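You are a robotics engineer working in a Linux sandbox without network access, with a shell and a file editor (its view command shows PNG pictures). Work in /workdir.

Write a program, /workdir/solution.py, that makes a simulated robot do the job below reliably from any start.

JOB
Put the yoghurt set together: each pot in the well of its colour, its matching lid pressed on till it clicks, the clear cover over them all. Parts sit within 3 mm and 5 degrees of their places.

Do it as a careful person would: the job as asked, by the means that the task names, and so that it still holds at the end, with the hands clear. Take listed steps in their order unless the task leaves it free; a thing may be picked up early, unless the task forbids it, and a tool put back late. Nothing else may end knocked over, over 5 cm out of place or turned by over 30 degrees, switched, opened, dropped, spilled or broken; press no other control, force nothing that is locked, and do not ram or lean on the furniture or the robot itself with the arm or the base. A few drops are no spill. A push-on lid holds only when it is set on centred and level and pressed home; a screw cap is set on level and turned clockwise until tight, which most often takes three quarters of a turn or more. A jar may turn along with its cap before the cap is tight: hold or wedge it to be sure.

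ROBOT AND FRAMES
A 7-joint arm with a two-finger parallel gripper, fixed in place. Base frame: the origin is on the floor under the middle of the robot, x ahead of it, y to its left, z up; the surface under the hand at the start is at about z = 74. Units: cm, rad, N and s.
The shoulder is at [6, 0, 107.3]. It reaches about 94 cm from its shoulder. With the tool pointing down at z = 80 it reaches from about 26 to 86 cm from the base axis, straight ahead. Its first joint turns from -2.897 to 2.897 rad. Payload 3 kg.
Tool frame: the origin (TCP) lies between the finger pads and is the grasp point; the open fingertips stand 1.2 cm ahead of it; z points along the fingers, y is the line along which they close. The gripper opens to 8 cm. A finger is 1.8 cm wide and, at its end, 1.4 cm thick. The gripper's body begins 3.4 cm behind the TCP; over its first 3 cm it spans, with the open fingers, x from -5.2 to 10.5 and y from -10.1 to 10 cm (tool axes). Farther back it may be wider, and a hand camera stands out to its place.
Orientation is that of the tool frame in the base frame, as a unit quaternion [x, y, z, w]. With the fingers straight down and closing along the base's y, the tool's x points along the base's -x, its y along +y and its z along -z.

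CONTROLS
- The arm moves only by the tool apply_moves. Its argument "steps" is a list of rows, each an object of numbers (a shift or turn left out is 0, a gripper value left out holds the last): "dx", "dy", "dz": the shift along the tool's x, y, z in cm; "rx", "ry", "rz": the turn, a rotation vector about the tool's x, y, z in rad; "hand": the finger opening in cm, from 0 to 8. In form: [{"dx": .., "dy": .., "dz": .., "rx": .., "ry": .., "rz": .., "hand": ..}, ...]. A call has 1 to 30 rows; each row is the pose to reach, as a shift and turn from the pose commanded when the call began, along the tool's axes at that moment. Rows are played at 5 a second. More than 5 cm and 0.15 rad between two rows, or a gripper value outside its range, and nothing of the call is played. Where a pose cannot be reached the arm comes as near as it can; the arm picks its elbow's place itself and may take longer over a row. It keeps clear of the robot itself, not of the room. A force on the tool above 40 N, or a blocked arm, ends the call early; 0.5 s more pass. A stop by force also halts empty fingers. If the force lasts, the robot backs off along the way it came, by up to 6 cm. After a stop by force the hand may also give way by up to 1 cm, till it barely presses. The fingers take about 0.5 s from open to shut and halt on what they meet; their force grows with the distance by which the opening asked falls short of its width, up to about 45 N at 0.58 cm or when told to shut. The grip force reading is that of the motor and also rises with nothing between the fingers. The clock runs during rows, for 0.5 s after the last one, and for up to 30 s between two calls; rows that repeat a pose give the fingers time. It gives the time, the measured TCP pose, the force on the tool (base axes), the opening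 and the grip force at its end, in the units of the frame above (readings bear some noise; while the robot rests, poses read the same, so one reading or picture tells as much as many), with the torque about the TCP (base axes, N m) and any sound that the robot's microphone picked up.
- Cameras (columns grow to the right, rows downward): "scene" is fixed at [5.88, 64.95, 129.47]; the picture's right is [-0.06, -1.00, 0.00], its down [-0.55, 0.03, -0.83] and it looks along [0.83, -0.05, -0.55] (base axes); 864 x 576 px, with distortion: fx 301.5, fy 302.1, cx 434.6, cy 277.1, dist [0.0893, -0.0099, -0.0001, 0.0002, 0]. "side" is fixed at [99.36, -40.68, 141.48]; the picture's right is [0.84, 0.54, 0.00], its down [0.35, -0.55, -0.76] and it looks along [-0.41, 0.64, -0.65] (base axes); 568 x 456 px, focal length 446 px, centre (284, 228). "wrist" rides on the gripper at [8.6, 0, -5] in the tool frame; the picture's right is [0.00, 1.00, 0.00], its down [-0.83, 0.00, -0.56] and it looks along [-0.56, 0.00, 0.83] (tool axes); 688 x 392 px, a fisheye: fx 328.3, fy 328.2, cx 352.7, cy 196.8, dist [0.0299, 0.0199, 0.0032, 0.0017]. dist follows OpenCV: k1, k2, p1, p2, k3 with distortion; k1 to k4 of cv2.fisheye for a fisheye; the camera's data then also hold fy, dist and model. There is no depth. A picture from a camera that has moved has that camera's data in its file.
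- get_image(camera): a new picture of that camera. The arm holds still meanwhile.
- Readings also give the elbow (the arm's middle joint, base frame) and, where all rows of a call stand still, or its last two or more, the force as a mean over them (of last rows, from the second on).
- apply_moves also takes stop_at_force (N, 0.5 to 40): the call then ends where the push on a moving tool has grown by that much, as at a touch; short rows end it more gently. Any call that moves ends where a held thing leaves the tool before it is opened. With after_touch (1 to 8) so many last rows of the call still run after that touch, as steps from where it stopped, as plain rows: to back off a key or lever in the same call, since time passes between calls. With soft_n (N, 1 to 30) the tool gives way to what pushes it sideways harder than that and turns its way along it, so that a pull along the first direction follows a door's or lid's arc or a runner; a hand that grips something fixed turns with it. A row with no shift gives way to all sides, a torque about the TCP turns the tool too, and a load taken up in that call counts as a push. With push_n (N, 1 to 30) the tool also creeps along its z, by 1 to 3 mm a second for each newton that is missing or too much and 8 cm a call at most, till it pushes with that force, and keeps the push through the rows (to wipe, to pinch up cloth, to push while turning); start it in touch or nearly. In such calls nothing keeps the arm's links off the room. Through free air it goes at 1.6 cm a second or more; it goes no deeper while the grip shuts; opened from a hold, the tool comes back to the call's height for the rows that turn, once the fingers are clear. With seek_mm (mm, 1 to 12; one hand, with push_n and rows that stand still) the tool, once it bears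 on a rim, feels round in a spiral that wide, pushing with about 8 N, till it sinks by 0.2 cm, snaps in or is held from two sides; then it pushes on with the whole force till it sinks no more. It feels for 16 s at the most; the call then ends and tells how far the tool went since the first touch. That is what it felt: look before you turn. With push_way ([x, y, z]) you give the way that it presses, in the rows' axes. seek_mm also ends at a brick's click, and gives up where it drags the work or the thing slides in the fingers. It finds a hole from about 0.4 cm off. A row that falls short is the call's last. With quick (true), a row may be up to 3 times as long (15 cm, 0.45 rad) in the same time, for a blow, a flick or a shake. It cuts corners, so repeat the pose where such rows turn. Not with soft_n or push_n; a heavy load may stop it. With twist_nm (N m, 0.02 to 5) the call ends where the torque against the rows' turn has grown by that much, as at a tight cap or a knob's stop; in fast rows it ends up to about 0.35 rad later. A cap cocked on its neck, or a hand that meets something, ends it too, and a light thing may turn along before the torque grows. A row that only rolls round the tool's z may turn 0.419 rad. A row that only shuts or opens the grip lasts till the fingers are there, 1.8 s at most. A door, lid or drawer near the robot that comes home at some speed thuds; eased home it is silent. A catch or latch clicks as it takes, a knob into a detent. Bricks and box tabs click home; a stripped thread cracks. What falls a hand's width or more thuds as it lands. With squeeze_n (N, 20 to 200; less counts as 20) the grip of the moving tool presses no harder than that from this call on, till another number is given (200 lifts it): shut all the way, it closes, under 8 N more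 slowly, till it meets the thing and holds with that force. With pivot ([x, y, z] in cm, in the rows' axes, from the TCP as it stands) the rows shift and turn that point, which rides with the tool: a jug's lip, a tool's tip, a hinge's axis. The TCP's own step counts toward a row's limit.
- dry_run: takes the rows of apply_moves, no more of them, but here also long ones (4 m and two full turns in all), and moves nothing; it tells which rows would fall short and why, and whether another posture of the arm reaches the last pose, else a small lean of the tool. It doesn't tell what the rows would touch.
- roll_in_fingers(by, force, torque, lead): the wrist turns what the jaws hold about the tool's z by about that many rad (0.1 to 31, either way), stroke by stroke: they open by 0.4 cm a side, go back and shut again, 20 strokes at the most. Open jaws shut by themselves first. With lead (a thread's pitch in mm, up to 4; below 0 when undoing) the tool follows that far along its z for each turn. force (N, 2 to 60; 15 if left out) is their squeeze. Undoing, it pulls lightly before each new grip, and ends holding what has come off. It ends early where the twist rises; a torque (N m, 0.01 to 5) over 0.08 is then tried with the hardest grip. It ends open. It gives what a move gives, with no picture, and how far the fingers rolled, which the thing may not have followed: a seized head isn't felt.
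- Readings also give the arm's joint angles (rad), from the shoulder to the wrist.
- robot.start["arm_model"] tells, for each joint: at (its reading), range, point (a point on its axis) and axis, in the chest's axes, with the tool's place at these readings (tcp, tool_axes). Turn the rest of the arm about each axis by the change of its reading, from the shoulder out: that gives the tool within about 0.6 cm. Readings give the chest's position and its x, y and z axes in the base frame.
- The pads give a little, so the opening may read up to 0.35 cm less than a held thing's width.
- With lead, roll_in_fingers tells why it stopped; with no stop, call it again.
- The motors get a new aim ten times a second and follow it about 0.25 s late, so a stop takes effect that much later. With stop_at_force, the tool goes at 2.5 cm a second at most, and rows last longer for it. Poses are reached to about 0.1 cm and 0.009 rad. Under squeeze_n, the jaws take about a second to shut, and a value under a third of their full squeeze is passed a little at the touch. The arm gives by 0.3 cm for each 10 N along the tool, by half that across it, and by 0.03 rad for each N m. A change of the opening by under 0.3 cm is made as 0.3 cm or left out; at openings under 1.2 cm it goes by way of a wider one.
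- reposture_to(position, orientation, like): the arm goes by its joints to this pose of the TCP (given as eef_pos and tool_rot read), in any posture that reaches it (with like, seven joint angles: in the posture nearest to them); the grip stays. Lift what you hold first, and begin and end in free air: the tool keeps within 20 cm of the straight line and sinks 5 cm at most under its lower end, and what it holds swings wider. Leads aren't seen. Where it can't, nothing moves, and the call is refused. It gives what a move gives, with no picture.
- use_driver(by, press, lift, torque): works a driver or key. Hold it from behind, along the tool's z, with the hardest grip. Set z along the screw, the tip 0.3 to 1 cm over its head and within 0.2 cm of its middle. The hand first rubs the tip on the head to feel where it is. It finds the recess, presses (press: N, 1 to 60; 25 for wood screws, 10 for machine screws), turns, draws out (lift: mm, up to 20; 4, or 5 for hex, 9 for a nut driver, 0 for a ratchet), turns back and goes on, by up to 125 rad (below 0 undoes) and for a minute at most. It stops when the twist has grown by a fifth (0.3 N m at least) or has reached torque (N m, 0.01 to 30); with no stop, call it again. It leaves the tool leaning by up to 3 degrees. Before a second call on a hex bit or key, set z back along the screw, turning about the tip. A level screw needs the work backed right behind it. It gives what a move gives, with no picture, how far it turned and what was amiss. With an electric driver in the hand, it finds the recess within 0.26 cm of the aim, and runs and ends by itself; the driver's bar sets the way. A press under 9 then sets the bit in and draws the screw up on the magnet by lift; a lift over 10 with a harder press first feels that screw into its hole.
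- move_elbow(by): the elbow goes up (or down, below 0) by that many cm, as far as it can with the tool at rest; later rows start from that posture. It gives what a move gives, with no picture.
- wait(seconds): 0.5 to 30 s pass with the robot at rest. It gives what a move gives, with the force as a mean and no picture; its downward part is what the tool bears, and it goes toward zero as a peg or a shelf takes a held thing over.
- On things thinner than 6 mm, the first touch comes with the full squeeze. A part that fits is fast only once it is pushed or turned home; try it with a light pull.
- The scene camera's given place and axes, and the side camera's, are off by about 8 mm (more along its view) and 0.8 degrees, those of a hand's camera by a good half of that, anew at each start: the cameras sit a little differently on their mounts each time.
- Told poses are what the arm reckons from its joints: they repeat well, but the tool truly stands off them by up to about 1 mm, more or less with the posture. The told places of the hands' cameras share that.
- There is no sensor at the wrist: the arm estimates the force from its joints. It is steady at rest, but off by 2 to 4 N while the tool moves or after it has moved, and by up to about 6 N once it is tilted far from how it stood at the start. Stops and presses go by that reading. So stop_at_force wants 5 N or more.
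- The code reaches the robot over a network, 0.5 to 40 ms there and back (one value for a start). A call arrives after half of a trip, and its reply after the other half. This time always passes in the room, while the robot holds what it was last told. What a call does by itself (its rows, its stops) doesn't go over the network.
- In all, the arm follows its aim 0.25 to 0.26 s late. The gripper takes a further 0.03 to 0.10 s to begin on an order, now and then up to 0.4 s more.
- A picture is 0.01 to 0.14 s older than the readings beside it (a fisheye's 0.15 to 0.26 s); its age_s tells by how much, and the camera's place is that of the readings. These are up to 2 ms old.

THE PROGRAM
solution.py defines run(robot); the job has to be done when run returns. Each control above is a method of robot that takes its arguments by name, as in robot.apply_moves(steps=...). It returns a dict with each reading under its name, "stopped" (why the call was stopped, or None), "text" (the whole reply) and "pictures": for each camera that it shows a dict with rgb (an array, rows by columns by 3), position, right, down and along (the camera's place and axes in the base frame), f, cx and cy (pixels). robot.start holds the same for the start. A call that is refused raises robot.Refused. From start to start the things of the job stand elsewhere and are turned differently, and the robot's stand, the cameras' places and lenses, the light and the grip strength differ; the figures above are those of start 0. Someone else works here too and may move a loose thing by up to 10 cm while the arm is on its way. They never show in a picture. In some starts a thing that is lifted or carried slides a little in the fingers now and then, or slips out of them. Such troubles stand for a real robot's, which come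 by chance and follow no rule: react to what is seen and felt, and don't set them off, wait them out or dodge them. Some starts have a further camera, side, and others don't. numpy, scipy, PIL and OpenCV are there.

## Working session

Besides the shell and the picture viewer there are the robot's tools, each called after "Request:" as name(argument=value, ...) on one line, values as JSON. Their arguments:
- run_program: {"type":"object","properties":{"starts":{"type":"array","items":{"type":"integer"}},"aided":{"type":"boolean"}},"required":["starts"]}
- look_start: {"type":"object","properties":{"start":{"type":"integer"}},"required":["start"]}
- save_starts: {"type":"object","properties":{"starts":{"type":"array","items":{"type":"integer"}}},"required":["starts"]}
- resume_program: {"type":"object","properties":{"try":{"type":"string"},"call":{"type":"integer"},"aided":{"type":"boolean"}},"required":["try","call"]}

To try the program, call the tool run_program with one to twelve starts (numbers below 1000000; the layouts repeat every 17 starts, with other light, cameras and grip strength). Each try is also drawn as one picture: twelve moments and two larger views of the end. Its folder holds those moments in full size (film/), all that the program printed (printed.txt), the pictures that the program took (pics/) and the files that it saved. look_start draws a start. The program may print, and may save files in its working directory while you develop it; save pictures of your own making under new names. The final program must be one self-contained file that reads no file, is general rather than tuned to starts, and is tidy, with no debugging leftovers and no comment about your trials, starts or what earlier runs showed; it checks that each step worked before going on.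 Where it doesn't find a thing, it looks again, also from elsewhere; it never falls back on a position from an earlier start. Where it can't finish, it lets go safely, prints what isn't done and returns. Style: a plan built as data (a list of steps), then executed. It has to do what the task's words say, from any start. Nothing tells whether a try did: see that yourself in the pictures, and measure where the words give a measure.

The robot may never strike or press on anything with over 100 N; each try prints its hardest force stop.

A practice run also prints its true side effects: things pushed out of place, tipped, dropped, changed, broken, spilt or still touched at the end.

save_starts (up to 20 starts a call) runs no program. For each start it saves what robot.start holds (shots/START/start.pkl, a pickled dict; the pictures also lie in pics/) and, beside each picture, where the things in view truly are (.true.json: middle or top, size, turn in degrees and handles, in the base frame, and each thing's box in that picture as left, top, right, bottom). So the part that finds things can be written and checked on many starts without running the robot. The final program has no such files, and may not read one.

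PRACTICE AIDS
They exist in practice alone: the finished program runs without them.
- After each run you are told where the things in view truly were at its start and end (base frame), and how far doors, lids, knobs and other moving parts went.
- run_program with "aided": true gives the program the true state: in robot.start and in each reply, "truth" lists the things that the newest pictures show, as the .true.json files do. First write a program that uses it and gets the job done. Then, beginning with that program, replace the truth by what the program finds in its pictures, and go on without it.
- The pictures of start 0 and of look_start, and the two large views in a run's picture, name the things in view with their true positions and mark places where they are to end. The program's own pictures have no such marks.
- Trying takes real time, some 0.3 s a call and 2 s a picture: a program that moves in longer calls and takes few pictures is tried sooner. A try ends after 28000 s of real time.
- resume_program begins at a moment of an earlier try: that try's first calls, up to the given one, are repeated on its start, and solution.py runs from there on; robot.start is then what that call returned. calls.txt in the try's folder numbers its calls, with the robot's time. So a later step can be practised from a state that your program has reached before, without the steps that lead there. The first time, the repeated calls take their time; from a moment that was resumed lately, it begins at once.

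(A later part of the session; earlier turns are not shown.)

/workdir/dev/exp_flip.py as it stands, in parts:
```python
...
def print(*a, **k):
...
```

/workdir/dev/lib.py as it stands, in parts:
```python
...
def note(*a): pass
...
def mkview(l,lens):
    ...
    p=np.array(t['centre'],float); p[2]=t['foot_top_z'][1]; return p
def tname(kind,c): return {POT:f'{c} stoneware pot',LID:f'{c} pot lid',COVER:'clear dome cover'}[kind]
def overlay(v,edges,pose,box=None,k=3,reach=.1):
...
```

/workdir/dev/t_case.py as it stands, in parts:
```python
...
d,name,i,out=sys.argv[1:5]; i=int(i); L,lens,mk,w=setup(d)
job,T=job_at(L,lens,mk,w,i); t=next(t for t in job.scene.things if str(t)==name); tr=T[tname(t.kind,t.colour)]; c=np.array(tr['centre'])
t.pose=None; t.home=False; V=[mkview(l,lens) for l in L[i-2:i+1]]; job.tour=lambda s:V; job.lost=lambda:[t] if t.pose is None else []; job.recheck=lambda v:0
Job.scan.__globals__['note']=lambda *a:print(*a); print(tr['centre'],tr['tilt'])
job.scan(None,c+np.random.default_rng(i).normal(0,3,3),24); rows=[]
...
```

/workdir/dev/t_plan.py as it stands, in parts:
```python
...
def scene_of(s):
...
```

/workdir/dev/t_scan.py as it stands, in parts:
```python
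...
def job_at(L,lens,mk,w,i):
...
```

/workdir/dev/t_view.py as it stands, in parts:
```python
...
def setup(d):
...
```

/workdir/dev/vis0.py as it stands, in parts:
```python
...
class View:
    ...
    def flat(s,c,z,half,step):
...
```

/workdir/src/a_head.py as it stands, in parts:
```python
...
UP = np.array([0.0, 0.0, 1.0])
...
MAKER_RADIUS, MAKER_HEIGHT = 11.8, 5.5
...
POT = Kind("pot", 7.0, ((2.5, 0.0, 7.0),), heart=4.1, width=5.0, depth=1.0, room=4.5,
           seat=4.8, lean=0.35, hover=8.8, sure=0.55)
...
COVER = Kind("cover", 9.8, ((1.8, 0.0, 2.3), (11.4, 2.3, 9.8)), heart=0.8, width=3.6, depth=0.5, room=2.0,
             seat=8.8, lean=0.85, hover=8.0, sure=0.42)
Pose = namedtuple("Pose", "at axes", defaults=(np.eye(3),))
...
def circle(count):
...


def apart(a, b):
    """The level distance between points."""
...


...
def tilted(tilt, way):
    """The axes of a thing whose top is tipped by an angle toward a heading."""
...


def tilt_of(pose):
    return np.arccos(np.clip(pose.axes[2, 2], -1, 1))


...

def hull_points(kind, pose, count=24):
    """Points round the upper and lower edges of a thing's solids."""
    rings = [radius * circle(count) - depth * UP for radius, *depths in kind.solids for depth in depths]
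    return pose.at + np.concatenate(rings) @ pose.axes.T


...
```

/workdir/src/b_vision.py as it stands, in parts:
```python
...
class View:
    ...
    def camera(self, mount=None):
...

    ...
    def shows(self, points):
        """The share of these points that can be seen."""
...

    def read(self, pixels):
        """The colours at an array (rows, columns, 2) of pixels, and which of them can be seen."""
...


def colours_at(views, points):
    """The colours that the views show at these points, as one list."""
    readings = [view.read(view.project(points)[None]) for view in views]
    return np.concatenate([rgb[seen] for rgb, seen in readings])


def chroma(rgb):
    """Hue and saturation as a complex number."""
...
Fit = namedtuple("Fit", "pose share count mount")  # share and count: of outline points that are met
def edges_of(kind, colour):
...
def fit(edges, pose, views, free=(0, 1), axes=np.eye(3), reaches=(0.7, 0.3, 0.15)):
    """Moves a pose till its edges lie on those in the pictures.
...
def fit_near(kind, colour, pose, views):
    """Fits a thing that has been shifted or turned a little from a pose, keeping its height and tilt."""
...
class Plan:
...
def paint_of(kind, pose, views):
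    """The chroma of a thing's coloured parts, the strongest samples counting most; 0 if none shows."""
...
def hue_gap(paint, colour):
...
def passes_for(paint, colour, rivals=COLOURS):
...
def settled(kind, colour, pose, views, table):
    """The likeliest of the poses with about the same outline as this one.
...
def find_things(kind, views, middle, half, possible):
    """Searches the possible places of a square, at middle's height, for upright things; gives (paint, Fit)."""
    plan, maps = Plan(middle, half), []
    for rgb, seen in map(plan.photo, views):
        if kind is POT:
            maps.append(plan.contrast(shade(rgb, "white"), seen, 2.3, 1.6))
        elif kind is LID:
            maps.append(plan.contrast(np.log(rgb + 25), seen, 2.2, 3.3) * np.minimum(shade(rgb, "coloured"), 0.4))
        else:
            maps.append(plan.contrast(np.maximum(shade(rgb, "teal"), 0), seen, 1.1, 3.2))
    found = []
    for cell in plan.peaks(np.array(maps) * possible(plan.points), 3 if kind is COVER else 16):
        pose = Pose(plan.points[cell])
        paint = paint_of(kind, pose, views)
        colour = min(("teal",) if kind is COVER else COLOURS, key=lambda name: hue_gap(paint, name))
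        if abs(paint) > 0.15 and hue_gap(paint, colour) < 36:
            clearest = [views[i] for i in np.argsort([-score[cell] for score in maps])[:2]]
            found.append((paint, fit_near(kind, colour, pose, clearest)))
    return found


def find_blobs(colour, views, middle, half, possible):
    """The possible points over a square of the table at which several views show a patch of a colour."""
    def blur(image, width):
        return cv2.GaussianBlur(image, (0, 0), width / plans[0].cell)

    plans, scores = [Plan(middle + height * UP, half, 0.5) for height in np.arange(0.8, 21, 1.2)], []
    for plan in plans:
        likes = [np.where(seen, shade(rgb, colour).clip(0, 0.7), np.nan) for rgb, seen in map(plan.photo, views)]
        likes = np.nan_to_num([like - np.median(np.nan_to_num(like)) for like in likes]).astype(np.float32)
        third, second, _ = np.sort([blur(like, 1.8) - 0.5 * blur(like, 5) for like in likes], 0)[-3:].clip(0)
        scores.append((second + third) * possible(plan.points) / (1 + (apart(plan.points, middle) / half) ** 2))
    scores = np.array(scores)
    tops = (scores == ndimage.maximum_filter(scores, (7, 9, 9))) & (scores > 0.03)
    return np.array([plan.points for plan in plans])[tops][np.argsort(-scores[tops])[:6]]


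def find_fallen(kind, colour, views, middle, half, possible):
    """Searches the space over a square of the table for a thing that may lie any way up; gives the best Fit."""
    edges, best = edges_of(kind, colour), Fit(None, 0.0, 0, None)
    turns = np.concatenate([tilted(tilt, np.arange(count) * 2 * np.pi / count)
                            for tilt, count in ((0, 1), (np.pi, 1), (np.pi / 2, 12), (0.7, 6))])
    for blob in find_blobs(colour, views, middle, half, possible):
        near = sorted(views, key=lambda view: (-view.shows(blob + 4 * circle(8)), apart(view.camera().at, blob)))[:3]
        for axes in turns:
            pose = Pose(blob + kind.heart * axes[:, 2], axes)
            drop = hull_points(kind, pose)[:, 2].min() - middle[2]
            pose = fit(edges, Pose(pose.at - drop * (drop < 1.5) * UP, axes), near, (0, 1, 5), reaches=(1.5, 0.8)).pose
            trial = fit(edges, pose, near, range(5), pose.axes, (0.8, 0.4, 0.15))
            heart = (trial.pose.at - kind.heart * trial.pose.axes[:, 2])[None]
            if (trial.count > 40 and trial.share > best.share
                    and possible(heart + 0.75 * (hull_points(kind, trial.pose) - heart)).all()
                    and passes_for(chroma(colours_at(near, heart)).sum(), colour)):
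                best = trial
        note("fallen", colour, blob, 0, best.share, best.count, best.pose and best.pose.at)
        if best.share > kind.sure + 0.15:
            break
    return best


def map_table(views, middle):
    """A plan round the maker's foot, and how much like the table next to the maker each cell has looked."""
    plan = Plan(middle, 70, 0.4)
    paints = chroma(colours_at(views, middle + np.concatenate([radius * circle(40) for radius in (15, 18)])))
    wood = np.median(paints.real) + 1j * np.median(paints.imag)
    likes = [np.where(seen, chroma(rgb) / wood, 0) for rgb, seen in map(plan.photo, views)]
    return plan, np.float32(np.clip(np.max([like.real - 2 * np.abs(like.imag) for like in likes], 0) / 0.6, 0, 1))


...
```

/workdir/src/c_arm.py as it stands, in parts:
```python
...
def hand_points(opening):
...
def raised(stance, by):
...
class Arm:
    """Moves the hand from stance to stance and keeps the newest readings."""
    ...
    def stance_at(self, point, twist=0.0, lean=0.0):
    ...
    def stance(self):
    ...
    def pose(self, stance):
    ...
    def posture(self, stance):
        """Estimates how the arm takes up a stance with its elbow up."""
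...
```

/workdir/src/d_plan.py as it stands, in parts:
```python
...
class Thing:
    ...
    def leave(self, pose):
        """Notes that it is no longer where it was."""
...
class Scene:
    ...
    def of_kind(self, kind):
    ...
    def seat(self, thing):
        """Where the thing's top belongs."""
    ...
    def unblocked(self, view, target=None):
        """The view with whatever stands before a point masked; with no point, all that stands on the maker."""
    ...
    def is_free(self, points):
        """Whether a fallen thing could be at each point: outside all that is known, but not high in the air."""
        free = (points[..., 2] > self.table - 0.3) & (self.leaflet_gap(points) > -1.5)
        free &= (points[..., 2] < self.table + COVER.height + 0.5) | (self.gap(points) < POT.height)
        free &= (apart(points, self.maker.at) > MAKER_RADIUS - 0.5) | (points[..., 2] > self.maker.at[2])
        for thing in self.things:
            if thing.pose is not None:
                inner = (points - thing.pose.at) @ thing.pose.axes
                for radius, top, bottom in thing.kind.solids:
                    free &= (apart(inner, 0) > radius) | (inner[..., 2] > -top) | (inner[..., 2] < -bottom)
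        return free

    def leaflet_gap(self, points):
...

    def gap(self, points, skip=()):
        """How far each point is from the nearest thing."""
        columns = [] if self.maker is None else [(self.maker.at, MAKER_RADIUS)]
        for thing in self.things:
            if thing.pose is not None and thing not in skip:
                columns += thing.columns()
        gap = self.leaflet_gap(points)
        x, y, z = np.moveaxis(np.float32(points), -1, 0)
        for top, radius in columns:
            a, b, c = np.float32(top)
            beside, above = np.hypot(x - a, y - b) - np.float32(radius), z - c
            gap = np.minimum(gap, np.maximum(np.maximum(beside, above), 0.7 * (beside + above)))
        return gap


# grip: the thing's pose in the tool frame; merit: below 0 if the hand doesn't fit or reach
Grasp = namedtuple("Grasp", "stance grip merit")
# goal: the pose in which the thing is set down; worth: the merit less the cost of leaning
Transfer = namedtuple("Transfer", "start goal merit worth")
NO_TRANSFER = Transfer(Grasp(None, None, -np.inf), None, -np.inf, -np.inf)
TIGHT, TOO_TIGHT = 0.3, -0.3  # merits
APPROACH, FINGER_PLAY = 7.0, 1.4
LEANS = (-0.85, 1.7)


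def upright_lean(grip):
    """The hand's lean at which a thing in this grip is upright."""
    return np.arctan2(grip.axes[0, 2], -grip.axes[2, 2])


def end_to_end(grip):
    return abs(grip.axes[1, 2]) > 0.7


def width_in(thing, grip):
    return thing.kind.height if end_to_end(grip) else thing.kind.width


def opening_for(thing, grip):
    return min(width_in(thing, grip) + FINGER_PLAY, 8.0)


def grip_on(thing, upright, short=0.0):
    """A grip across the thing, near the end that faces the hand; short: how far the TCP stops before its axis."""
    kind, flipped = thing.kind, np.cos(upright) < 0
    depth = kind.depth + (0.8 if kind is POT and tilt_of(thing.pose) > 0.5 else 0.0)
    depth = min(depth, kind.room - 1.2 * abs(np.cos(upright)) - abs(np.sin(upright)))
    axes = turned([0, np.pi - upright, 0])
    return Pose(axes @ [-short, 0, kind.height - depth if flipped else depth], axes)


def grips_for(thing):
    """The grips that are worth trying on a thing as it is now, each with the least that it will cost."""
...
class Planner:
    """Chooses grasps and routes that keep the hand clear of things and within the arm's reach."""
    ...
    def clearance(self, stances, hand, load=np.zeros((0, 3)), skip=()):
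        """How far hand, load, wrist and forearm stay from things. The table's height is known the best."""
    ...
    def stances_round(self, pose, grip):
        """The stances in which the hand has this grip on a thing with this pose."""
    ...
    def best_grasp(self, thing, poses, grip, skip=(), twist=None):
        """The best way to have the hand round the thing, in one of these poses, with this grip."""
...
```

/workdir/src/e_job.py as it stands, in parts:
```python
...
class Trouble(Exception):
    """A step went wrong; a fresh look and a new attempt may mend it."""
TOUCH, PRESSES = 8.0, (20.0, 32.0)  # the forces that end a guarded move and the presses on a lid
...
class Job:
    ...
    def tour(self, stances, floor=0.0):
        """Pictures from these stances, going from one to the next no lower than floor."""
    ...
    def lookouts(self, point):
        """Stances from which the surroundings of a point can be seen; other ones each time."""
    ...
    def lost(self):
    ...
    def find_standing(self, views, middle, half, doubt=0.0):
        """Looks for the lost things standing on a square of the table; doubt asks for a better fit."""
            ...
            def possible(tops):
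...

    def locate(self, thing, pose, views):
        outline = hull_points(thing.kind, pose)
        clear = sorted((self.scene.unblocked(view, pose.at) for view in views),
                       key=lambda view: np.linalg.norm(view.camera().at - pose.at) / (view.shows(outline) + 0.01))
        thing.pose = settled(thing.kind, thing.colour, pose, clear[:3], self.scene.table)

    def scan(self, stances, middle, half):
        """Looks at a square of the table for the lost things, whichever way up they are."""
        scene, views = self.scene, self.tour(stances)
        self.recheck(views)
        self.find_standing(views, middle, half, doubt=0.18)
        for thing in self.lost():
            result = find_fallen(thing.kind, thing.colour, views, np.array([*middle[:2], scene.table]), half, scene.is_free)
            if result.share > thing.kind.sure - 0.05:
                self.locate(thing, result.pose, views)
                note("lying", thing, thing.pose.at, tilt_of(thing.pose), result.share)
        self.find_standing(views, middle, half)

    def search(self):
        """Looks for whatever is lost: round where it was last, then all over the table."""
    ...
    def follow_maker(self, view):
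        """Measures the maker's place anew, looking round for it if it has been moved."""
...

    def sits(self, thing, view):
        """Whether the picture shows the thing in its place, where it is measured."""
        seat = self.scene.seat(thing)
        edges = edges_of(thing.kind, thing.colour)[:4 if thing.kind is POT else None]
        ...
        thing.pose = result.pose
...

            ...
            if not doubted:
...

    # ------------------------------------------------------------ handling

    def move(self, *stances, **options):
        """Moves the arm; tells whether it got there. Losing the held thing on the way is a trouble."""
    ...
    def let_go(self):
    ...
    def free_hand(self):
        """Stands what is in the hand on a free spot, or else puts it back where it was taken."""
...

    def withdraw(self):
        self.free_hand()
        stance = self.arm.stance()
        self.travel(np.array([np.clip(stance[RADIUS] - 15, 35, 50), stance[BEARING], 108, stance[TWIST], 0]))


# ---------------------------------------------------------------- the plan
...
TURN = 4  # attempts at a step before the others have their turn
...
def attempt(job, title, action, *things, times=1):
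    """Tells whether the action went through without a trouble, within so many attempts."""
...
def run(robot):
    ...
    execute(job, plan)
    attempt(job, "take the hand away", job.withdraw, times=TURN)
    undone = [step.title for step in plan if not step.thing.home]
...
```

```bash
cd /workdir; cat > dev/moved_report.py <<'E'
import glob,re,sys
for f in sorted(glob.glob('runs/%s*/moves.txt'%sys.argv[1])):
    L=open(f).read().split('\n'); touched=set(); cur=None
    if not any('# take' in l for l in L): continue
    for i,l in enumerate(L):
        m=re.search(r'# take (?:\w+ pot|\w+ lid|cover) (\w+ pot|\w+ lid|cover)',l) or re.search(r'# turn (\w+ lid)',l)
        if m: cur=m.group(1)
        if re.search(r' g [345]\.\d+ [2345]\d',l): touched.add(cur)
        m=re.search(r'TRUE (.*?) (\[.*?\]) -> (\[.*?\]) tilt (\d+)',l)
        if m:
            n=m.group(1).replace('stoneware ','').replace('pot lid','lid').replace('clear dome ','')
            if n not in touched: print(f[5:-10],n,m.group(2),m.group(3),m.group(4),'target',cur)
E
python3 dev/moved_report.py 0 | head -30; cat > dev/t.py <<'E'
from t_plan import *
sc=scene_of(15); arm=Arm(R); P=Planner(arm,sc)
for t in sc.things[:12]: t.pose=Pose(sc.seat(t)); t.home=True
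t=sc.things[8]; t.home=False; t.pose=Pose(np.array([73.2,46.6,75.5])); print(t,arm.stance_at(t.pose.at),sc.leaflet_gap(t.pose.at))
for g,c in grips_for(t):
    b=P.best_grasp(t,[t.pose],g); S=P.stances_round(t.pose,g); cl=P.clearance(S,hand_points(7),skip=(t,)); sp=arm.posture(S).spare; ok=sp>0
    print(round(upright_lean(g),1),round(b.merit,2),b.stance[3],'|',S[cl>0,3].round(1),sp[cl>0].round(1))
E
cd dev; python3 t.py
```

```text
013_start38 yellow pot [15.9, 45.1, 77.5] [33.1, 65.0, 89.6] 0 target None
013_start38 yellow pot [33.1, 65.0, 89.6] [33.1, 65.1, 80.8] 0 target None
013_start38 blue pot [18.3, 54.8, 77.5] [43.8, 58.5, 89.7] 0 target None
013_start38 blue pot [43.8, 58.5, 89.7] [43.6, 58.7, 80.8] 0 target None
013_start38 red pot [-4.3, 58.3, 77.5] [44.0, 70.8, 89.7] 0 target None
013_start38 red pot [44.0, 70.8, 89.7] [44.0, 71.1, 80.8] 0 target None
013_start38 purple pot [16.0, 68.1, 77.5] [47.5, 64.7, 89.6] 1 target None
013_start38 purple pot [47.5, 64.7, 89.6] [47.5, 64.7, 80.8] 0 target None
013_start38 green pot [8.1, 73.6, 77.5] [36.5, 58.8, 89.6] 0 target None
013_start38 green pot [36.5, 58.8, 89.6] [36.6, 58.9, 80.8] 0 target None
013_start38 orange pot [5.4, 82.3, 77.5] [36.7, 71.1, 89.6] 0 target None
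013_start38 orange pot [36.7, 71.1, 89.6] [36.7, 71.3, 80.8] 0 target None
013_start38 purple lid [7.1, 48.3, 74.7] [47.5, 64.9, 89.6] 0 target None
013_start38 purple lid [47.5, 64.9, 89.6] [47.4, 64.8, 84.0] 0 target None
013_start38 orange lid [36.9, 47.6, 74.7] [36.8, 71.3, 89.5] 0 target None
013_start38 orange lid [36.8, 71.3, 89.5] [36.8, 71.3, 84.0] 0 target None
013_start38 red lid [48.1, 46.4, 74.7] [44.1, 71.1, 89.5] 0 target None
013_start38 red lid [44.1, 71.1, 89.5] [44.1, 71.1, 84.0] 0 target None
013_start38 yellow lid [5.8, 65.5, 74.7] [33.2, 65.0, 89.6] 0 target None
013_start38 yellow lid [33.2, 65.0, 89.6] [33.1, 65.2, 84.0] 0 target None
013_start38 blue lid [64.5, 38.7, 74.7] [43.7, 58.6, 89.5] 1 target None
013_start38 blue lid [43.7, 58.6, 89.5] [43.6, 58.6, 84.0] 0 target None
013_start38 green lid [78.9, 36.9, 74.7] [36.7, 58.8, 89.5] 0 target None
013_start38 green lid [36.7, 58.8, 89.5] [36.6, 58.9, 84.0] 0 target None
013_start38 cover [69.9, 57.4, 78.9] [40.3, 64.9, 91.3] 0 target None
013_start38 cover [40.3, 64.9, 91.3] [40.4, 65.0, 83.4] 0 target None
013_start39 red pot [27.5, 43.8, 77.5] [51.6, 42.5, 89.5] 0 target None
013_start39 red pot [51.6, 42.5, 89.5] [51.5, 42.4, 80.8] 0 target None
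013_start39 blue pot [39.8, 36.2, 77.5] [57.8, 53.0, 89.5] 0 target None
013_start39 blue pot [57.8, 53.0, 89.5] [58.0, 53.1, 80.8] 0 target None
yellow lid [81.777  0.606 75.5    0.     0.   ] 9.02165146761752
-0.2 -1.13 -0.10134169850289655 | [] []
-0.1 -6.3 -1.2161003820347587 | [3.3] [-3.8]
0.0 -6.3 -1.2161003820347587 | [0.2 1.2 3.3] [-1.9 -1.9 -1.9]
0.1 -6.3 -1.2161003820347587 | [0.2 1.2 1.3] [-3.8 -2.6 -2.4]
0.2 -0.77 3.344276050595586 | [0.1 0.2 1.2 1.3] [-5.9 -5.8 -3.3 -3. ]
0.3 -0.98 2.026833970057931 | [0.  0.1 0.2 1.2 1.3 1.4 1.5] [-8.1 -8.  -8.  -4.2 -3.6 -3.1 -2.5]
0.4 -1.19 2.026833970057931 | [-0.1  0.   0.1  0.2  1.2  1.3  1.4  1.5] [-10.2 -10.3 -10.2 -10.1  -5.1  -4.4  -3.6  -2.8]
0.5 -0.79 1.9254922715550344 | [-0.1  0.   0.1  0.2  0.3  0.4  0.5  0.6  0.7  0.8  0.9  1.   1.1  1.2  1.3  1.4  1.5] [-12.5 -12.5 -12.5 -12.3 -12.1 -11.7 -11.3 -10.7 -10.1  -9.4  -8.7  -7.8  -7.   -6.1  -5.1  -4.2  -3.3]
0.6 -0.97 1.9254922715550344 | [-0.1  0.   0.1  0.2  0.3  0.4  0.5  0.6  0.7  0.8  0.9  1.   1.3  1.4  1.5  1.6] [-14.7 -14.8 -14.7 -14.5 -14.2 -13.8 -13.3 -12.6 -11.9 -11.1 -10.2  -9.2  -6.   -4.9  -3.7  -2.6]
0.7 -1.18 1.9254922715550344 | [1.5 1.6] [-4.3 -3. ]
0.8 -1.09 1.9254922715550344 | [1.6] [-3.5]
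0.9 -0.96 1.9254922715550344 | [] []
1.0 -3.45 2.026833970057931 | [] []
0.8 -0.78 1.9254922715550344 | [1.6 1.7] [-3.4 -2. ]
0.9 -0.73 1.9254922715550344 | [1.7] [-2.4]
1.0 -2.89 1.9254922715550344 | [] []Traceback (most recent call last):
  File "/workdir/dev/moved_report.py", line 12, in <module>
    if n not in touched: print(f[5:-10],n,m.group(2),m.group(3),m.group(4),'target',cur)
                         ~~~~~^^^^^^^^^^^^^^^^^^^^^^^^^^^^^^^^^^^^^^^^^^^^^^^^^^^^^^^^^^
BrokenPipeError: [Errno 32] Broken pipe
```

```bash
cd /workdir; python3 dev/moved_report.py '01[4-9]' | cut -c1-120 | head -30
```

```text
014_start39 yellow lid [23.4, 64.2, 74.7] [28.8, 60.8, 74.7] 0 target yellow lid
014_start42 red pot [41.4, 22.5, 77.5] [46.2, 20.3, 77.5] 0 target red pot
015_start53 red pot [30.7, 62.9, 77.5] [23.5, 63.9, 77.5] 0 target red pot
015_start54 orange pot [61.3, 37.1, 77.5] [62.9, 45.4, 77.5] 0 target red pot
015_start54 orange pot [62.9, 45.4, 77.5] [45.3, 39.0, 82.9] 20 target red pot
015_start54 orange pot [45.3, 39.0, 82.9] [45.9, 40.2, 77.5] 0 target orange pot
015_start54 orange pot [45.9, 40.2, 77.5] [45.0, 12.5, 89.5] 0 target red pot
015_start54 orange pot [45.0, 12.5, 89.5] [44.9, 12.5, 80.8] 0 target red pot
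015_start58 yellow pot [20.0, 47.5, 77.5] [12.5, 52.2, 77.5] 0 target yellow pot
015_start61 orange pot [72.4, 29.9, 77.5] [66.9, 0.5, 89.7] 1 target red pot
015_start61 orange pot [66.9, 0.5, 89.7] [67.0, 0.5, 80.8] 0 target red pot
016_start64 yellow pot [55.0, 29.7, 77.5] [55.3, 29.4, 77.5] 0 target red pot
016_start70 purple lid [37.1, 71.0, 74.7] [42.0, 75.3, 74.7] 0 target purple lid
017_start64 purple lid [45.9, 23.9, 74.7] [45.0, 18.0, 83.9] 112 target blue pot
017_start64 purple lid [45.0, 18.0, 83.9] [43.4, 20.6, 74.7] 180 target blue pot
017_start64 red lid [52.2, 8.9, 74.7] [58.6, 2.4, 74.7] 0 target purple lid
017_start64 red lid [58.6, 2.4, 74.7] [58.8, 2.2, 74.7] 0 target purple lid
017_start64 blue lid [61.2, -4.3, 74.7] [49.6, 13.4, 84.1] 112 target red lid
017_start64 blue lid [49.6, 13.4, 84.1] [48.0, 16.0, 74.7] 180 target red lid
017_start64 yellow lid [37.6, 47.6, 74.7] [37.4, 40.3, 83.8] 112 target blue lid
017_start64 yellow lid [37.4, 40.3, 83.8] [35.8, 42.8, 74.7] 180 target blue lid
017_start64 orange lid [62.6, 46.5, 74.7] [54.0, 40.4, 83.9] 112 target green lid
017_start64 orange lid [54.0, 40.4, 83.9] [52.5, 43.0, 74.7] 180 target green lid
017_start65 orange lid [38.3, 22.4, 74.7] [57.3, 36.0, 83.8] 112 target yellow pot
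017_start65 orange lid [57.3, 36.0, 83.8] [56.6, 37.6, 74.7] 180 target yellow pot
017_start65 purple lid [45.4, 30.9, 74.7] [40.8, 27.0, 83.7] 112 target orange lid
017_start65 purple lid [40.8, 27.0, 83.7] [40.9, 29.1, 74.7] 180 target orange lid
017_start65 yellow lid [54.7, 21.5, 74.7] [45.3, 15.0, 83.8] 112 target purple lid
017_start65 yellow lid [45.3, 15.0, 83.8] [43.7, 17.3, 74.7] 180 target purple lid
017_start65 red lid [61.5, -8.5, 74.7] [50.0, 7.5, 83.9] 112 target yellow lid
```

```bash
cd /workdir && python3 - <<'E'
b=open('src/b_vision.py').read()
b=b.replace('''    turns = np.concatenate([tilted(tilt, np.arange(count) * 2 * np.pi / count)
                            for tilt, count in ((0, 1), (np.pi, 1), (np.pi / 2, 12), (0.7, 6))])
''','''    tilts, ways = (np.arange(6) / 6, 30) if kind is COVER else ((0, np.pi, np.pi / 2, 0.7), 11)
    turns = np.concatenate([tilted(tilt, np.linspace(0, 2 * np.pi, int(ways * np.sin(tilt)) + 1, endpoint=False))
                            for tilt in tilts])
''').replace('''possible(heart + 0.75 * (hull_points(kind, trial.pose) - heart)).all()''','''possible(heart + 0.75 * (hull_points(kind, trial.pose, solids=1) - heart)).all()''')
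open('src/b_vision.py','w').write(b)
a=open('src/a_head.py').read()
a=a.replace('''def hull_points(kind, pose, count=24):
    """Points round the upper and lower edges of a thing's solids."""
    rings = [radius * circle(count) - depth * UP for radius, *depths in kind.solids for depth in depths]''','''def hull_points(kind, pose, solids=None):
    """Points round the upper and lower edges of a thing's solids, or of so many of them."""
    rings = [radius * circle(24) - depth * UP for radius, *depths in kind.solids[:solids] for depth in depths]''')
open('src/a_head.py','w').write(a)
e=open('src/e_job.py').read()
old=e[e.index('    def sits(self'):e.index('    # ------------------------------------------------------------ handling')]
new='''    def seated_pose(self, thing, view):
        """The thing's measured pose if the picture shows it in its place, else None."""
        seat = self.scene.seat(thing)
        edges = edges_of(thing.kind, thing.colour)[:4 if thing.kind is POT else None]
        result = fit(edges, Pose(seat), [self.scene.unblocked(view, seat)], reaches=(0.5, 0.25, 0.12, 0.08))
        note("seated", thing, result.share, result.count, result.pose.at - seat)
        return result.pose if result.share > thing.kind.sure - 0.1 and apart(result.pose.at, seat) < 0.3 else None

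    def confirm(self, things, view):
        """Makes sure that things sit in their places, looking again from elsewhere in case of doubt."""
        poses = [self.seated_pose(thing, view) for thing in things]
        for stance in () if all(poses) else self.lookouts(self.scene.maker.at):
            view, = self.tour([stance])
            self.follow_maker(view)
            poses = [pose or self.seated_pose(thing, view) for thing, pose in zip(things, poses)]
            if all(poses):
                break
        for thing, pose in zip(things, poses):
            if pose:
                thing.pose = pose
            else:
                thing.leave(thing.pose)
        if not all(poses):
            raise Trouble(f"the {things[poses.index(None)]} doesn't sit in its place")

'''
e=e.replace(old,new)
e=e.replace('''        self.find_standing(views, middle, half, doubt=0.18)
        for thing in self.lost():
''','''        self.find_standing(views, middle, half, doubt=0.18)
        for thing in self.lost():
            if thing.kind is POT and sum(bool(self.seated_pose(thing, view)) for view in views) > len(views) / 2:
                thing.pose, thing.home = Pose(scene.seat(thing)), True
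                continue
''')
e=e.replace('''    def withdraw(self):
        self.free_hand()
''','''    def withdraw(self):
        """Takes the hand away. What it still holds is first set down on whatever is under it."""
        if self.held:
            self.move(raised(self.arm.stance(), -25), stride=0.3, stop_at_force=TOUCH)
            self.let_go()
''').replace('''    attempt(job, "take the hand away"''','''    attempt(job, "free the hand", job.free_hand, times=TURN)
    attempt(job, "take the hand away"''')
open('src/e_job.py','w').write(e)
E
cd dev; time python3 t_case.py 018_start85 'cover' 109 a
```

```text
[77.9, 27.3, 83.8] 29
fallen teal [83.399 29.653 80.796] 0 0.1761904761904762 148 [82.818 29.609 83.809]
fallen teal [82.399 53.653 79.596] 0 0.2981260647359455 175 [82.9   54.652 83.069]
fallen teal [79.899 47.653 83.196] 0 0.2981260647359455 175 [82.9   54.652 83.069]
fallen teal [77.899 42.653 86.796] 0 0.2981260647359455 175 [82.9   54.652 83.069]
fallen teal [64.399 29.153 79.596] 0 0.2981260647359455 175 [82.9   54.652 83.069]
real	0m24.448s
user	0m25.097s
sys	0m0.324s
```

View /workdir/v/a.png

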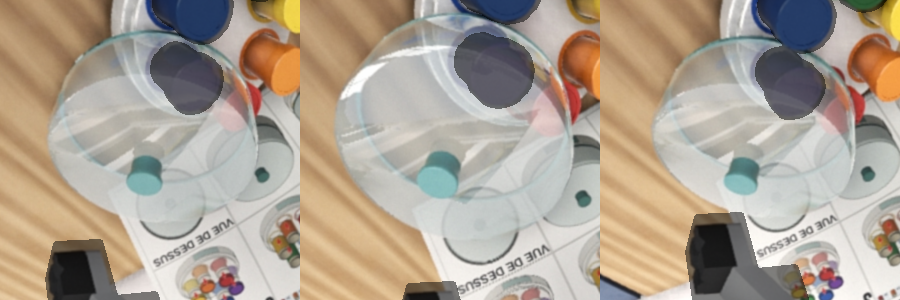

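```bash
cd /workdir && python3 - <<'E'
b=open('src/b_vision.py').read()
old=b[b.index('def find_fallen'):b.index('def map_table')]
new='''def rough_poses(kind, colour, blob, views, table):
    """Poses, tipped every way and roughly fitted, that a thing whose colour shows at a point might have."""
    edges, wide = edges_of(kind, colour), (1.5, 0.8)
    if kind is COVER:
        knob = fit(edges[:1], Pose(blob), views, (0, 1, 2), reaches=2 * wide).pose.at
        for axes in all_tilted(np.arange(6) / 6, 30):
            yield fit(edges, Pose(knob, axes), views, (3, 4), axes, wide).pose
        return
    for axes in all_tilted((0, np.pi, np.pi / 2, 0.7), 11):
        top = blob + kind.heart * axes[:, 2]
        drop = hull_points(kind, Pose(top, axes))[:, 2].min() - table
        yield fit(edges, Pose(top - drop * (drop < 1.5) * UP, axes), views, (0, 1, 5), reaches=wide).pose


def find_fallen(kind, colour, views, middle, half, possible):
    """Searches the space over a square of the table for a thing that may lie any way up; gives the best Fit."""
    best = Fit(None, 0.0, 0, None)
    for blob in find_blobs(colour, kind.width, views, middle, half, possible):
        near = sorted(views, key=lambda view: (-view.shows(blob + 4 * circle(8)), apart(view.camera().at, blob)))[:3]
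        for pose in rough_poses(kind, colour, blob, near, middle[2]):
            trial = fit(edges_of(kind, colour), pose, near, range(5), pose.axes, (0.8, 0.4, 0.15))
            heart = (trial.pose.at - kind.heart * trial.pose.axes[:, 2])[None]
            if (trial.count > 40 and trial.share > best.share
                    and possible(heart + 0.75 * (hull_points(kind, trial.pose, solids=1) - heart)).all()
                    and passes_for(chroma(colours_at(near, heart)).sum(), colour)):
                best = trial
        note("fallen", colour, blob, 0, best.share, best.count, best.pose and best.pose.at)
        if best.share > kind.sure + 0.15:
            break
    return best


'''
b=b.replace(old,new)
b=b.replace('def find_blobs(colour, views,','def find_blobs(colour, size, views,').replace('blur(like, 1.8) - 0.5 * blur(like, 5)','blur(like, size / 3) - blur(like, size) / 2')
open('src/b_vision.py','w').write(b)
a=open('src/a_head.py').read()
a=a.replace('''def tilt_of(pose):''','''def all_tilted(tilts, ways):
    """Axes with each of these tilts toward headings all round; so many for a thing that lies flat."""
    return np.concatenate([tilted(tilt, np.linspace(0, 2 * np.pi, int(ways * np.sin(tilt)) + 1, endpoint=False))
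                           for tilt in tilts])


def tilt_of(pose):''')
open('src/a_head.py','w').write(a)
E
cd dev; export OMP_NUM_THREADS=1 OPENBLAS_NUM_THREADS=1; python3 t_case.py 018_start85 'cover' 112 b | tail -3 & time python3 t_case.py 018_start85 'cover' 109 a; wait
```

```text
[77.9, 27.3, 83.8] 29
fallen teal [81.399 28.153 83.196] 0 0.0 0 None
fallen teal [79.899 47.653 83.196] 0 0.3242074927953891 225 [78.936 48.021 83.17 ]
fallen teal [82.399 53.653 79.596] 0 0.3333333333333333 216 [80.719 47.844 82.713]
fallen teal [77.399 42.653 86.796] 0 0.3333333333333333 216 [80.719 47.844 82.713]
fallen teal [63.899 29.153 79.596] 0 0.3333333333333333 216 [80.719 47.844 82.713]
fallen teal [84.909 53.615 78.396] 0 0.3241252302025783 176 [79.844 49.034 82.596]
fallen teal [67.409 31.115 80.796] 0 0.3241252302025783 176 [79.844 49.034 82.596]
fallen teal [75.909 44.115 86.796] 0 0.3241252302025783 176 [79.844 49.034 82.596]
real	0m22.462s
user	0m22.074s
sys	0m0.247s
```

```bash
cd /workdir/dev; cat > t.py <<'E'
from t_scan import *
L,lens,mk,w=setup('018_start85'); i=109; job,T=job_at(L,lens,mk,w,i); V=[mkview(l,lens) for l in L[i-2:i+1]]; E=edges_of(COVER,'teal'); print(T['clear dome cover'])
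r=fit(E[:1],Pose(np.array([81.4,28.15,83.2])),V,(0,1,2),reaches=(1.5,.8)*2); print(r)
out=[]
for p in rough_poses(COVER,'teal',np.array([81.4,28.15,83.2]),V,74):
    t=fit(E,p,V,range(5),p.axes,(.8,.4,.15)); out.append(t)
out.sort(key=lambda t:-t.share)
for t in out[:5]: 
    h=(t.pose.at-.8*t.pose.axes[:,2])[None]; print(t.share,t.count,t.pose.at,t.pose.at-4.9*t.pose.axes[:,2],tilt_of(t.pose),hue_gap(chroma(colours_at(V,h)).sum(),'teal'),job.scene.is_free(h),job.scene.gap(h))
E
python3 t.py
```

```text
{'name': 'clear dome cover', 'centre': [77.9, 27.3, 83.8], 'size': [22.7, 22.7, 9.8], 'yaw': -46.0, 'tilt': 29, 'foot_top_z': [73.6, 94.0]}
Fit(pose=Pose(at=array([77.842, 24.71 , 88.699]), axes=array([[1., 0., 0.],
       [0., 1., 0.],
       [0., 0., 1.]])), share=np.float64(0.3163265306122449), count=31, mount=array([ 0.607, -0.383, -0.153, -0.003, -0.001, -0.003]))
0.5981873111782477 594 [79.292 25.314 88.101] [77.783 27.152 83.816] 0.5066587508791374 2.5686468873404738 [False] [7.168]
0.5935613682092555 590 [79.297 25.314 88.102] [77.781 27.15  83.819] 0.5073198813038693 2.570065537563374 [False] [7.172]
0.5921843687374749 591 [79.285 25.3   88.103] [77.784 27.149 83.821] 0.5076688969708009 2.5669689798930952 [False] [7.167]
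0.5813253012048193 579 [79.295 25.317 88.105] [77.776 27.147 83.821] 0.5069184345681812 2.570786829429048 [False] [7.169]
0.2759158222915043 354 [77.831 24.557 88.842] [78.665 27.316 84.88 ] 0.6288918755706647 2.6864283830810862 [ True] [6.882]
```

```bash
cd /workdir; sed -i 's/(self.gap(points) < POT.height)/(self.gap(points) < COVER.height)/' src/d_plan.py; cd dev; export OMP_NUM_THREADS=1 OPENBLAS_NUM_THREADS=1; python3 t_case.py 018_start85 'cover' 112 b | tail -3 & python3 t_case.py 018_start85 'cover' 109 a; wait; time python3 t_scan2.py pot,lid ../keep/018_start7[6-9].pkl ../keep/018_start8[03].pkl ../keep/017_start70.pkl
```

```text
[77.9, 27.3, 83.8] 29
fallen teal [81.399 28.153 83.196] 0 0.6038306451612904 599 [79.291 25.314 88.104]
options [0.593 0.173 0.274 0.333 0.294 0.318]
lying cover [79.294 25.313 88.099] 0.5066693665008478 0.6038306451612904
fallen teal [74.909 45.615 78.396] 0 0.4683972911963883 415 [78.216 25.898 87.991]
options [0.486 0.194 0.28  0.262 0.33  0.282]
lying cover [78.106 25.912 88.161] 0.42614472332183534 0.4683972911963883
018_start76 n=1 bad=0 cpu=5.3 
018_start77 n=7 bad=0 cpu=3.6 
018_start78 n=12 bad=3 cpu=6.9 42 yellow pot 90 z76.5 lying 0 e=14.3 s=0.54; 63 orange pot 90 z76.5 NONE 0.41; 79 orange pot 90 z76.5 NONE 0.36
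018_start79 n=10 bad=1 cpu=5.4 22 orange pot 90 z76.5 NONE 0.40
018_start80 n=8 bad=2 cpu=5.9 25 purple pot 0 z83.0 NONE 0.48; 39 purple pot 0 z83.0 NONE 0.36
018_start83 n=12 bad=0 cpu=4.0 
017_start70 n=30 bad=1 cpu=4.1 28 yellow pot 90 z76.5 lying 170 e=22.0 s=0.55
real	4m15.745s
user	6m33.884s
sys	0m0.466s
```

```bash
cd /workdir/dev; export OMP_NUM_THREADS=1 OPENBLAS_NUM_THREADS=1; sed -i 's/lambda \*a:print(\*a)/lambda *a:print(*[round(x,2) if isinstance(x,float) else x for x in a])/' t_case.py; (python3 t_case.py 018_start78 'yellow pot' 42 c1;  python3 t_case.py 018_start78 'orange pot' 63 c2; python3 t_case.py 018_start79 'orange pot' 22 c3) > /tmp/a.txt & (python3 t_case.py 018_start80 'purple pot' 25 c4; python3 t_case.py 017_start70 'yellow pot' 28 c5 ) > /tmp/b.txt; wait; cat /tmp/a.txt /tmp/b.txt | cut -c1-100;  python3 -c "
import cv2,numpy as np
a=[cv2.imread('../v/c%d.png'%i)[-240:] for i in (1,2,3,4)]
cv2.imwrite('../v/a.png',np.vstack([np.hstack(a[:2]),np.hstack(a[2:])]))"
```

```text
[58.3, 31.1, 76.5] 90
seated yellow pot 0.24 17 [-0.25  0.26  0.  ]
seated yellow pot 0.22 16 [ 0.103 -0.146  0.   ]
seated yellow pot 0.29 19 [0.143 0.318 0.   ]
fallen yellow [58.214 33.48  74.793] 0 0.39 122 [60.273 28.756 75.686]
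fallen yellow [59.714 40.98  80.793] 0 0.39 122 [60.273 28.756 75.686]
fallen yellow [62.214 22.98  89.193] 0 0.39 122 [60.273 28.756 75.686]
fallen yellow [66.214 10.48  93.993] 0 0.39 122 [60.273 28.756 75.686]
fallen yellow [61.714 45.98  87.993] 0 0.39 122 [60.273 28.756 75.686]
fallen yellow [69.714 27.98  78.393] 0 0.54 103 [75.483 31.892 77.995]
options [0.   0.   0.16 0.08 0.16 0.08]
lying yellow pot [72.518 30.037 80.993] 0.0 0.54
[69.5, 37.7, 76.5] 90
seated orange pot 0.31 20 [ 0.284 -0.003  0.   ]
seated orange pot 0.31 21 [ 0.45  -0.384  0.   ]
seated orange pot 0.3 23 [-0.125  0.07   0.   ]
fallen orange [66.136 35.168 81.993] 0 0.41 114 [68.501 31.122 81.252]
fallen orange [73.636 49.168 83.193] 0 0.41 114 [68.501 31.122 81.252]
fallen orange [51.136 47.168 81.993] 0 0.41 114 [68.501 31.122 81.252]
fallen orange [48.136 51.168 78.393] 0 0.41 114 [68.501 31.122 81.252]
fallen orange [57.136 49.168 90.393] 0 0.41 114 [68.501 31.122 81.252]
[35.4, 28.4, 76.5] 90
seated orange pot 0.38 24 [0.171 0.255 0.   ]
seated orange pot 0.3 19 [ 0.272 -0.22   0.   ]
seated orange pot 0.52 33 [-0.067  0.792  0.   ]
fallen orange [37.707 29.288 74.902] 0 0.4 85 [36.265 33.224 76.968]
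fallen orange [33.707 36.288 85.702] 0 0.4 85 [36.265 33.224 76.968]
fallen orange [29.707 36.288 85.702] 0 0.4 85 [36.265 33.224 76.968]
fallen orange [41.707 18.288 74.902] 0 0.4 85 [36.265 33.224 76.968]
fallen orange [46.207 47.788 83.302] 0 0.4 85 [36.265 33.224 76.968]
fallen orange [32.707 42.788 77.302] 0 0.4 85 [36.265 33.224 76.968]
[42.3, 41.4, 83.0] 0
seated purple pot 0.28 18 [ 0.072 -0.02   0.   ]
seated purple pot 0.37 29 [0.068 0.167 0.   ]
seated purple pot 0.33 23 [0.047 0.139 0.   ]
fallen purple [42.862 41.385 79.726] 0 0.0 0 None
fallen purple [40.862 20.885 76.126] 0 0.48 78 [37.611 21.788 81.735]
fallen purple [45.362 46.385 74.926] 0 0.48 78 [37.611 21.788 81.735]
fallen purple [56.862 34.385 79.726] 0 0.48 78 [37.611 21.788 81.735]
fallen purple [62.362 34.885 74.926] 0 0.48 78 [37.611 21.788 81.735]
[16.4, 72.6, 76.5] 90
seated yellow pot 0.0 0 [0. 0. 0.]
seated yellow pot 0.0 0 [0. 0. 0.]
seated yellow pot 0.0 0 [0. 0. 0.]
fallen yellow [14.779 68.994 81.945] 0 0.42 94 [19.413 70.354 80.88 ]
fallen yellow [23.279 72.494 87.945] 0 0.42 94 [19.413 70.354 80.88 ]
fallen yellow [25.779 52.994 75.945] 0 0.55 61 [25.898 52.459 75.301]
fallen yellow [29.279 59.494 84.345] 0 0.55 61 [25.898 52.459 75.301]
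fallen yellow [17.779 53.994 84.345] 0 0.55 61 [25.898 52.459 75.301]
fallen yellow [10.779 56.494 84.345] 0 0.55 61 [25.898 52.459 75.301]
options [0.573 0.308 0.478 0.47  0.546 0.474]
lying yellow pot [25.89  52.46  75.359] 2.97 0.55
```

View /workdir/v/a.png

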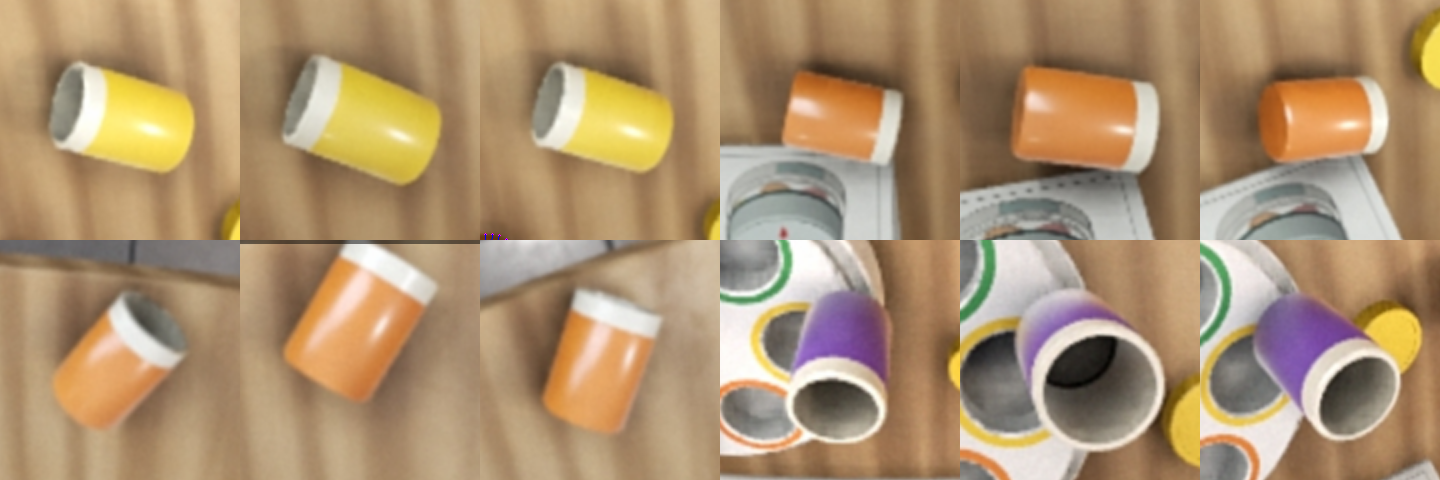

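```bash
cd /workdir && python3 - <<'E'
b=open('src/b_vision.py').read()
old=b[b.index('def rough_poses'):b.index('def map_table')]
b=b.replace(old,'')
open('src/b_vision.py','w').write(b)
d=open('src/d_plan.py').read()
old=d[d.index('    def gap(self, points, skip=()):'):d.index('        gap = self.leaflet_gap(points)\n')]
d=d.replace(old,'''    def columns(self, skip=()):
        columns = [] if self.maker is None else [(self.maker.at, MAKER_RADIUS)]
        return columns + [column for thing in self.things if thing.pose and thing not in skip
                          for column in thing.columns()]

    def gap(self, points, skip=()):
        """How far each point is from the nearest thing."""
''').replace('        for top, radius in columns:\n            a, b, c','        for top, radius in self.columns(skip):\n            a, b, c')
d=d.replace('''        return gap


# grip:''','''        return gap

    def rough_poses(self, thing, blob, views):
        """Roughly fitted poses, tipped every way, that a thing whose colour shows toward a point might have."""
        kind, edges, wide = thing.kind, edges_of(thing.kind, thing.colour), (1.5, 0.8)
        if kind is COVER:
            knob = fit(edges[:1], Pose(blob), views, (0, 1, 2), reaches=2 * wide).pose.at
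            for axes in all_tilted(np.arange(6) / 6, 30):
                yield fit(edges, Pose(knob, axes), views, (3, 4), axes, wide).pose
            return
        sight = blob - np.mean([view.camera().at for view in views], 0)
        for axes in all_tilted((0, np.pi, np.pi / 2, 0.7), 11):
            height, hearts = -hull_points(kind, Pose(kind.heart * axes[:, 2], axes))[:, 2].min(), {}
            for top, radius in [(self.table * UP, np.inf), *self.columns()]:
                heart = blob + sight * (top[2] + height - blob[2]) / sight[2]
                if apart(heart, top) < radius + 1 and self.is_free(heart):
                    hearts[round(top[2])] = heart
            for heart in hearts.values():
                yield fit(edges, Pose(heart + kind.heart * axes[:, 2], axes), views, (0, 1, 5), reaches=wide).pose

    def find_fallen(self, thing, views, middle, half):
        """Searches the space over a square of the table for a thing that may lie any way up; gives the best Fit."""
        kind, colour, best = thing.kind, thing.colour, Fit(None, 0.0, 0, None)
        for blob in find_blobs(colour, kind.width, views, np.r_[middle[:2], self.table], half, self.is_free):
            near = clearest(views, blob + 4 * circle(8))
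            for pose in self.rough_poses(thing, blob, near):
                trial = fit(edges_of(kind, colour), pose, near, range(5), pose.axes, (0.8, 0.4, 0.15))
                heart = (trial.pose.at - kind.heart * trial.pose.axes[:, 2])[None]
                if (trial.count > 40 and trial.share > best.share
                        and self.is_free(heart + 0.75 * (hull_points(kind, trial.pose, solids=1) - heart)).all()
                        and passes_for(chroma(colours_at(near, heart)).sum(), colour)):
                    best = trial
            note("fallen", colour, blob, 0, best.share, best.count, best.pose and best.pose.at)
            if best.share > kind.sure + 0.15:
                break
        return best


# grip:''')
open('src/d_plan.py','w').write(d)
a=open('src/b_vision.py').read()
a=a.replace('''def colours_at(views''','''def clearest(views, points):
    """The three views that show these points the most fully and closely."""
    return sorted(views, key=lambda view: -view.shows(points) / np.linalg.norm(view.camera().at - points.mean(0)))[:3]


def colours_at(views''').replace('''            clearest = [views[i] for i in np.argsort([-score[cell] for score in maps])[:2]]
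            found.append((paint, fit_near(kind, colour, pose, clearest)))''','''            best = [views[i] for i in np.argsort([-score[cell] for score in maps])[:2]]
            found.append((paint, fit_near(kind, colour, pose, best)))''')
open('src/b_vision.py','w').write(a)
e=open('src/e_job.py').read()
old=e[e.index('        outline = hull_points(thing.kind, pose)'):e.index('    def scan(')]
e=e.replace(old,'''        views = clearest([self.scene.unblocked(view, pose.at) for view in views], hull_points(thing.kind, pose))
        thing.pose = settled(thing.kind, thing.colour, pose, views, self.scene.table)

''')
e=e.replace('''            result = find_fallen(thing.kind, thing.colour, views, np.array([*middle[:2], scene.table]), half, scene.is_free)
            if result.share > thing.kind.sure - 0.05:''','''            result = scene.find_fallen(thing, views, middle, half)
            if result.share > thing.kind.sure + 0.03:''')
open('src/e_job.py','w').write(e)
E
cd dev; export OMP_NUM_THREADS=1 OPENBLAS_NUM_THREADS=1; time python3 t_scan2.py pot ../keep/018_start7[6-9].pkl ../keep/018_start8[035].pkl ../keep/017_start70.pkl ../keep/016_start64.pkl
```

```text
018_start76 n=1 bad=0 cpu=4.2 
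018_start77 n=4 bad=0 cpu=4.0 
018_start78 n=11 bad=0 cpu=4.7 
018_start79 n=7 bad=0 cpu=4.7 
018_start80 n=6 bad=1 cpu=6.1 39 purple pot 0 z83.0 NONE 0.54
018_start83 n=4 bad=0 cpu=3.4 
018_start85 n=7 bad=0 cpu=4.4 
017_start70 n=7 bad=0 cpu=3.8 
016_start64 n=5 bad=0 cpu=3.7 
real	2m1.308s
user	3m53.073s
sys	0m0.421s
```

```bash
cd /workdir && python3 - <<'E'
e=open('src/e_job.py').read()
e=e.replace('''        for thing in self.lost():
            if thing.kind is POT and sum(bool(self.seated_pose(thing, view)) for view in views) > len(views) / 2:
                thing.pose, thing.home = Pose(scene.seat(thing)), True
                continue
''','''        self.find_in_wells(views)
        for thing in self.lost():
''')
e=e.replace('''    def locate(self''','''    def find_in_wells(self, views):
        """Looks for the lost pots in the wells that should be empty."""
        for owner in self.scene.of_kind(POT):
            pose = Pose(self.scene.seat(owner))
            if not owner.home and all(self.seated_pose(owner, view) for view in clearest(views, pose.at[None])[:2]):
                for pot in self.lost():
                    if pot.kind is POT and passes_for(paint_of(POT, pose, views), pot.colour):
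                        pot.pose, pot.home = pose, pot is owner

    def locate(self''')
open('src/e_job.py','w').write(e)
E
cd dev; export OMP_NUM_THREADS=1 OPENBLAS_NUM_THREADS=1; grep -A12 'DROP yellow' ../runs/018_start77/moves.txt | grep picture;  time python3 t_scan2.py lid,cover ../keep/018_start7[7-9].pkl ../keep/018_start8[03].pkl ../keep/017_start7[15].pkl
```

```text
112 picture 34
114 picture 35
116 picture 36
018_start77 n=4 bad=0 cpu=2.6 
018_start78 n=1 bad=0 cpu=2.9 
018_start79 n=3 bad=0 cpu=3.4 
018_start80 n=2 bad=0 cpu=2.8 
018_start83 n=8 bad=0 cpu=6.2 
017_start71 n=19 bad=1 cpu=4.3 61 purple lid 0 z74.7 NONE 0.58
017_start75 n=23 bad=0 cpu=4.0 
real	2m37.669s
user	4m14.364s
sys	0m0.595s
```

```bash
cd /workdir/dev; export OMP_NUM_THREADS=1 OPENBLAS_NUM_THREADS=1; python3 t_case.py 018_start77 'yellow pot' 36 b; python3 t_case.py 017_start71 'purple lid' 61 a
```

```text
[59.3, 13.7, 80.8] 0
seated yellow pot 0.99 76 [ 0.038 -0.046  0.   ]
seated yellow pot 0.84 56 [ 0.062 -0.057  0.   ]
seated purple pot 0.2 14 [ 0.011 -0.07   0.   ]
[37.2, 28.7, 74.7] 0
fallen purple [48.    16.53  81.993] 0 0.37 52 [45.98  16.331 83.769]
fallen purple [36.5   27.03  74.793] 0 0.58 65 [37.16  28.286 75.131]
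fallen purple [54.    20.03  74.793] 0 0.58 65 [37.16  28.286 75.131]
```

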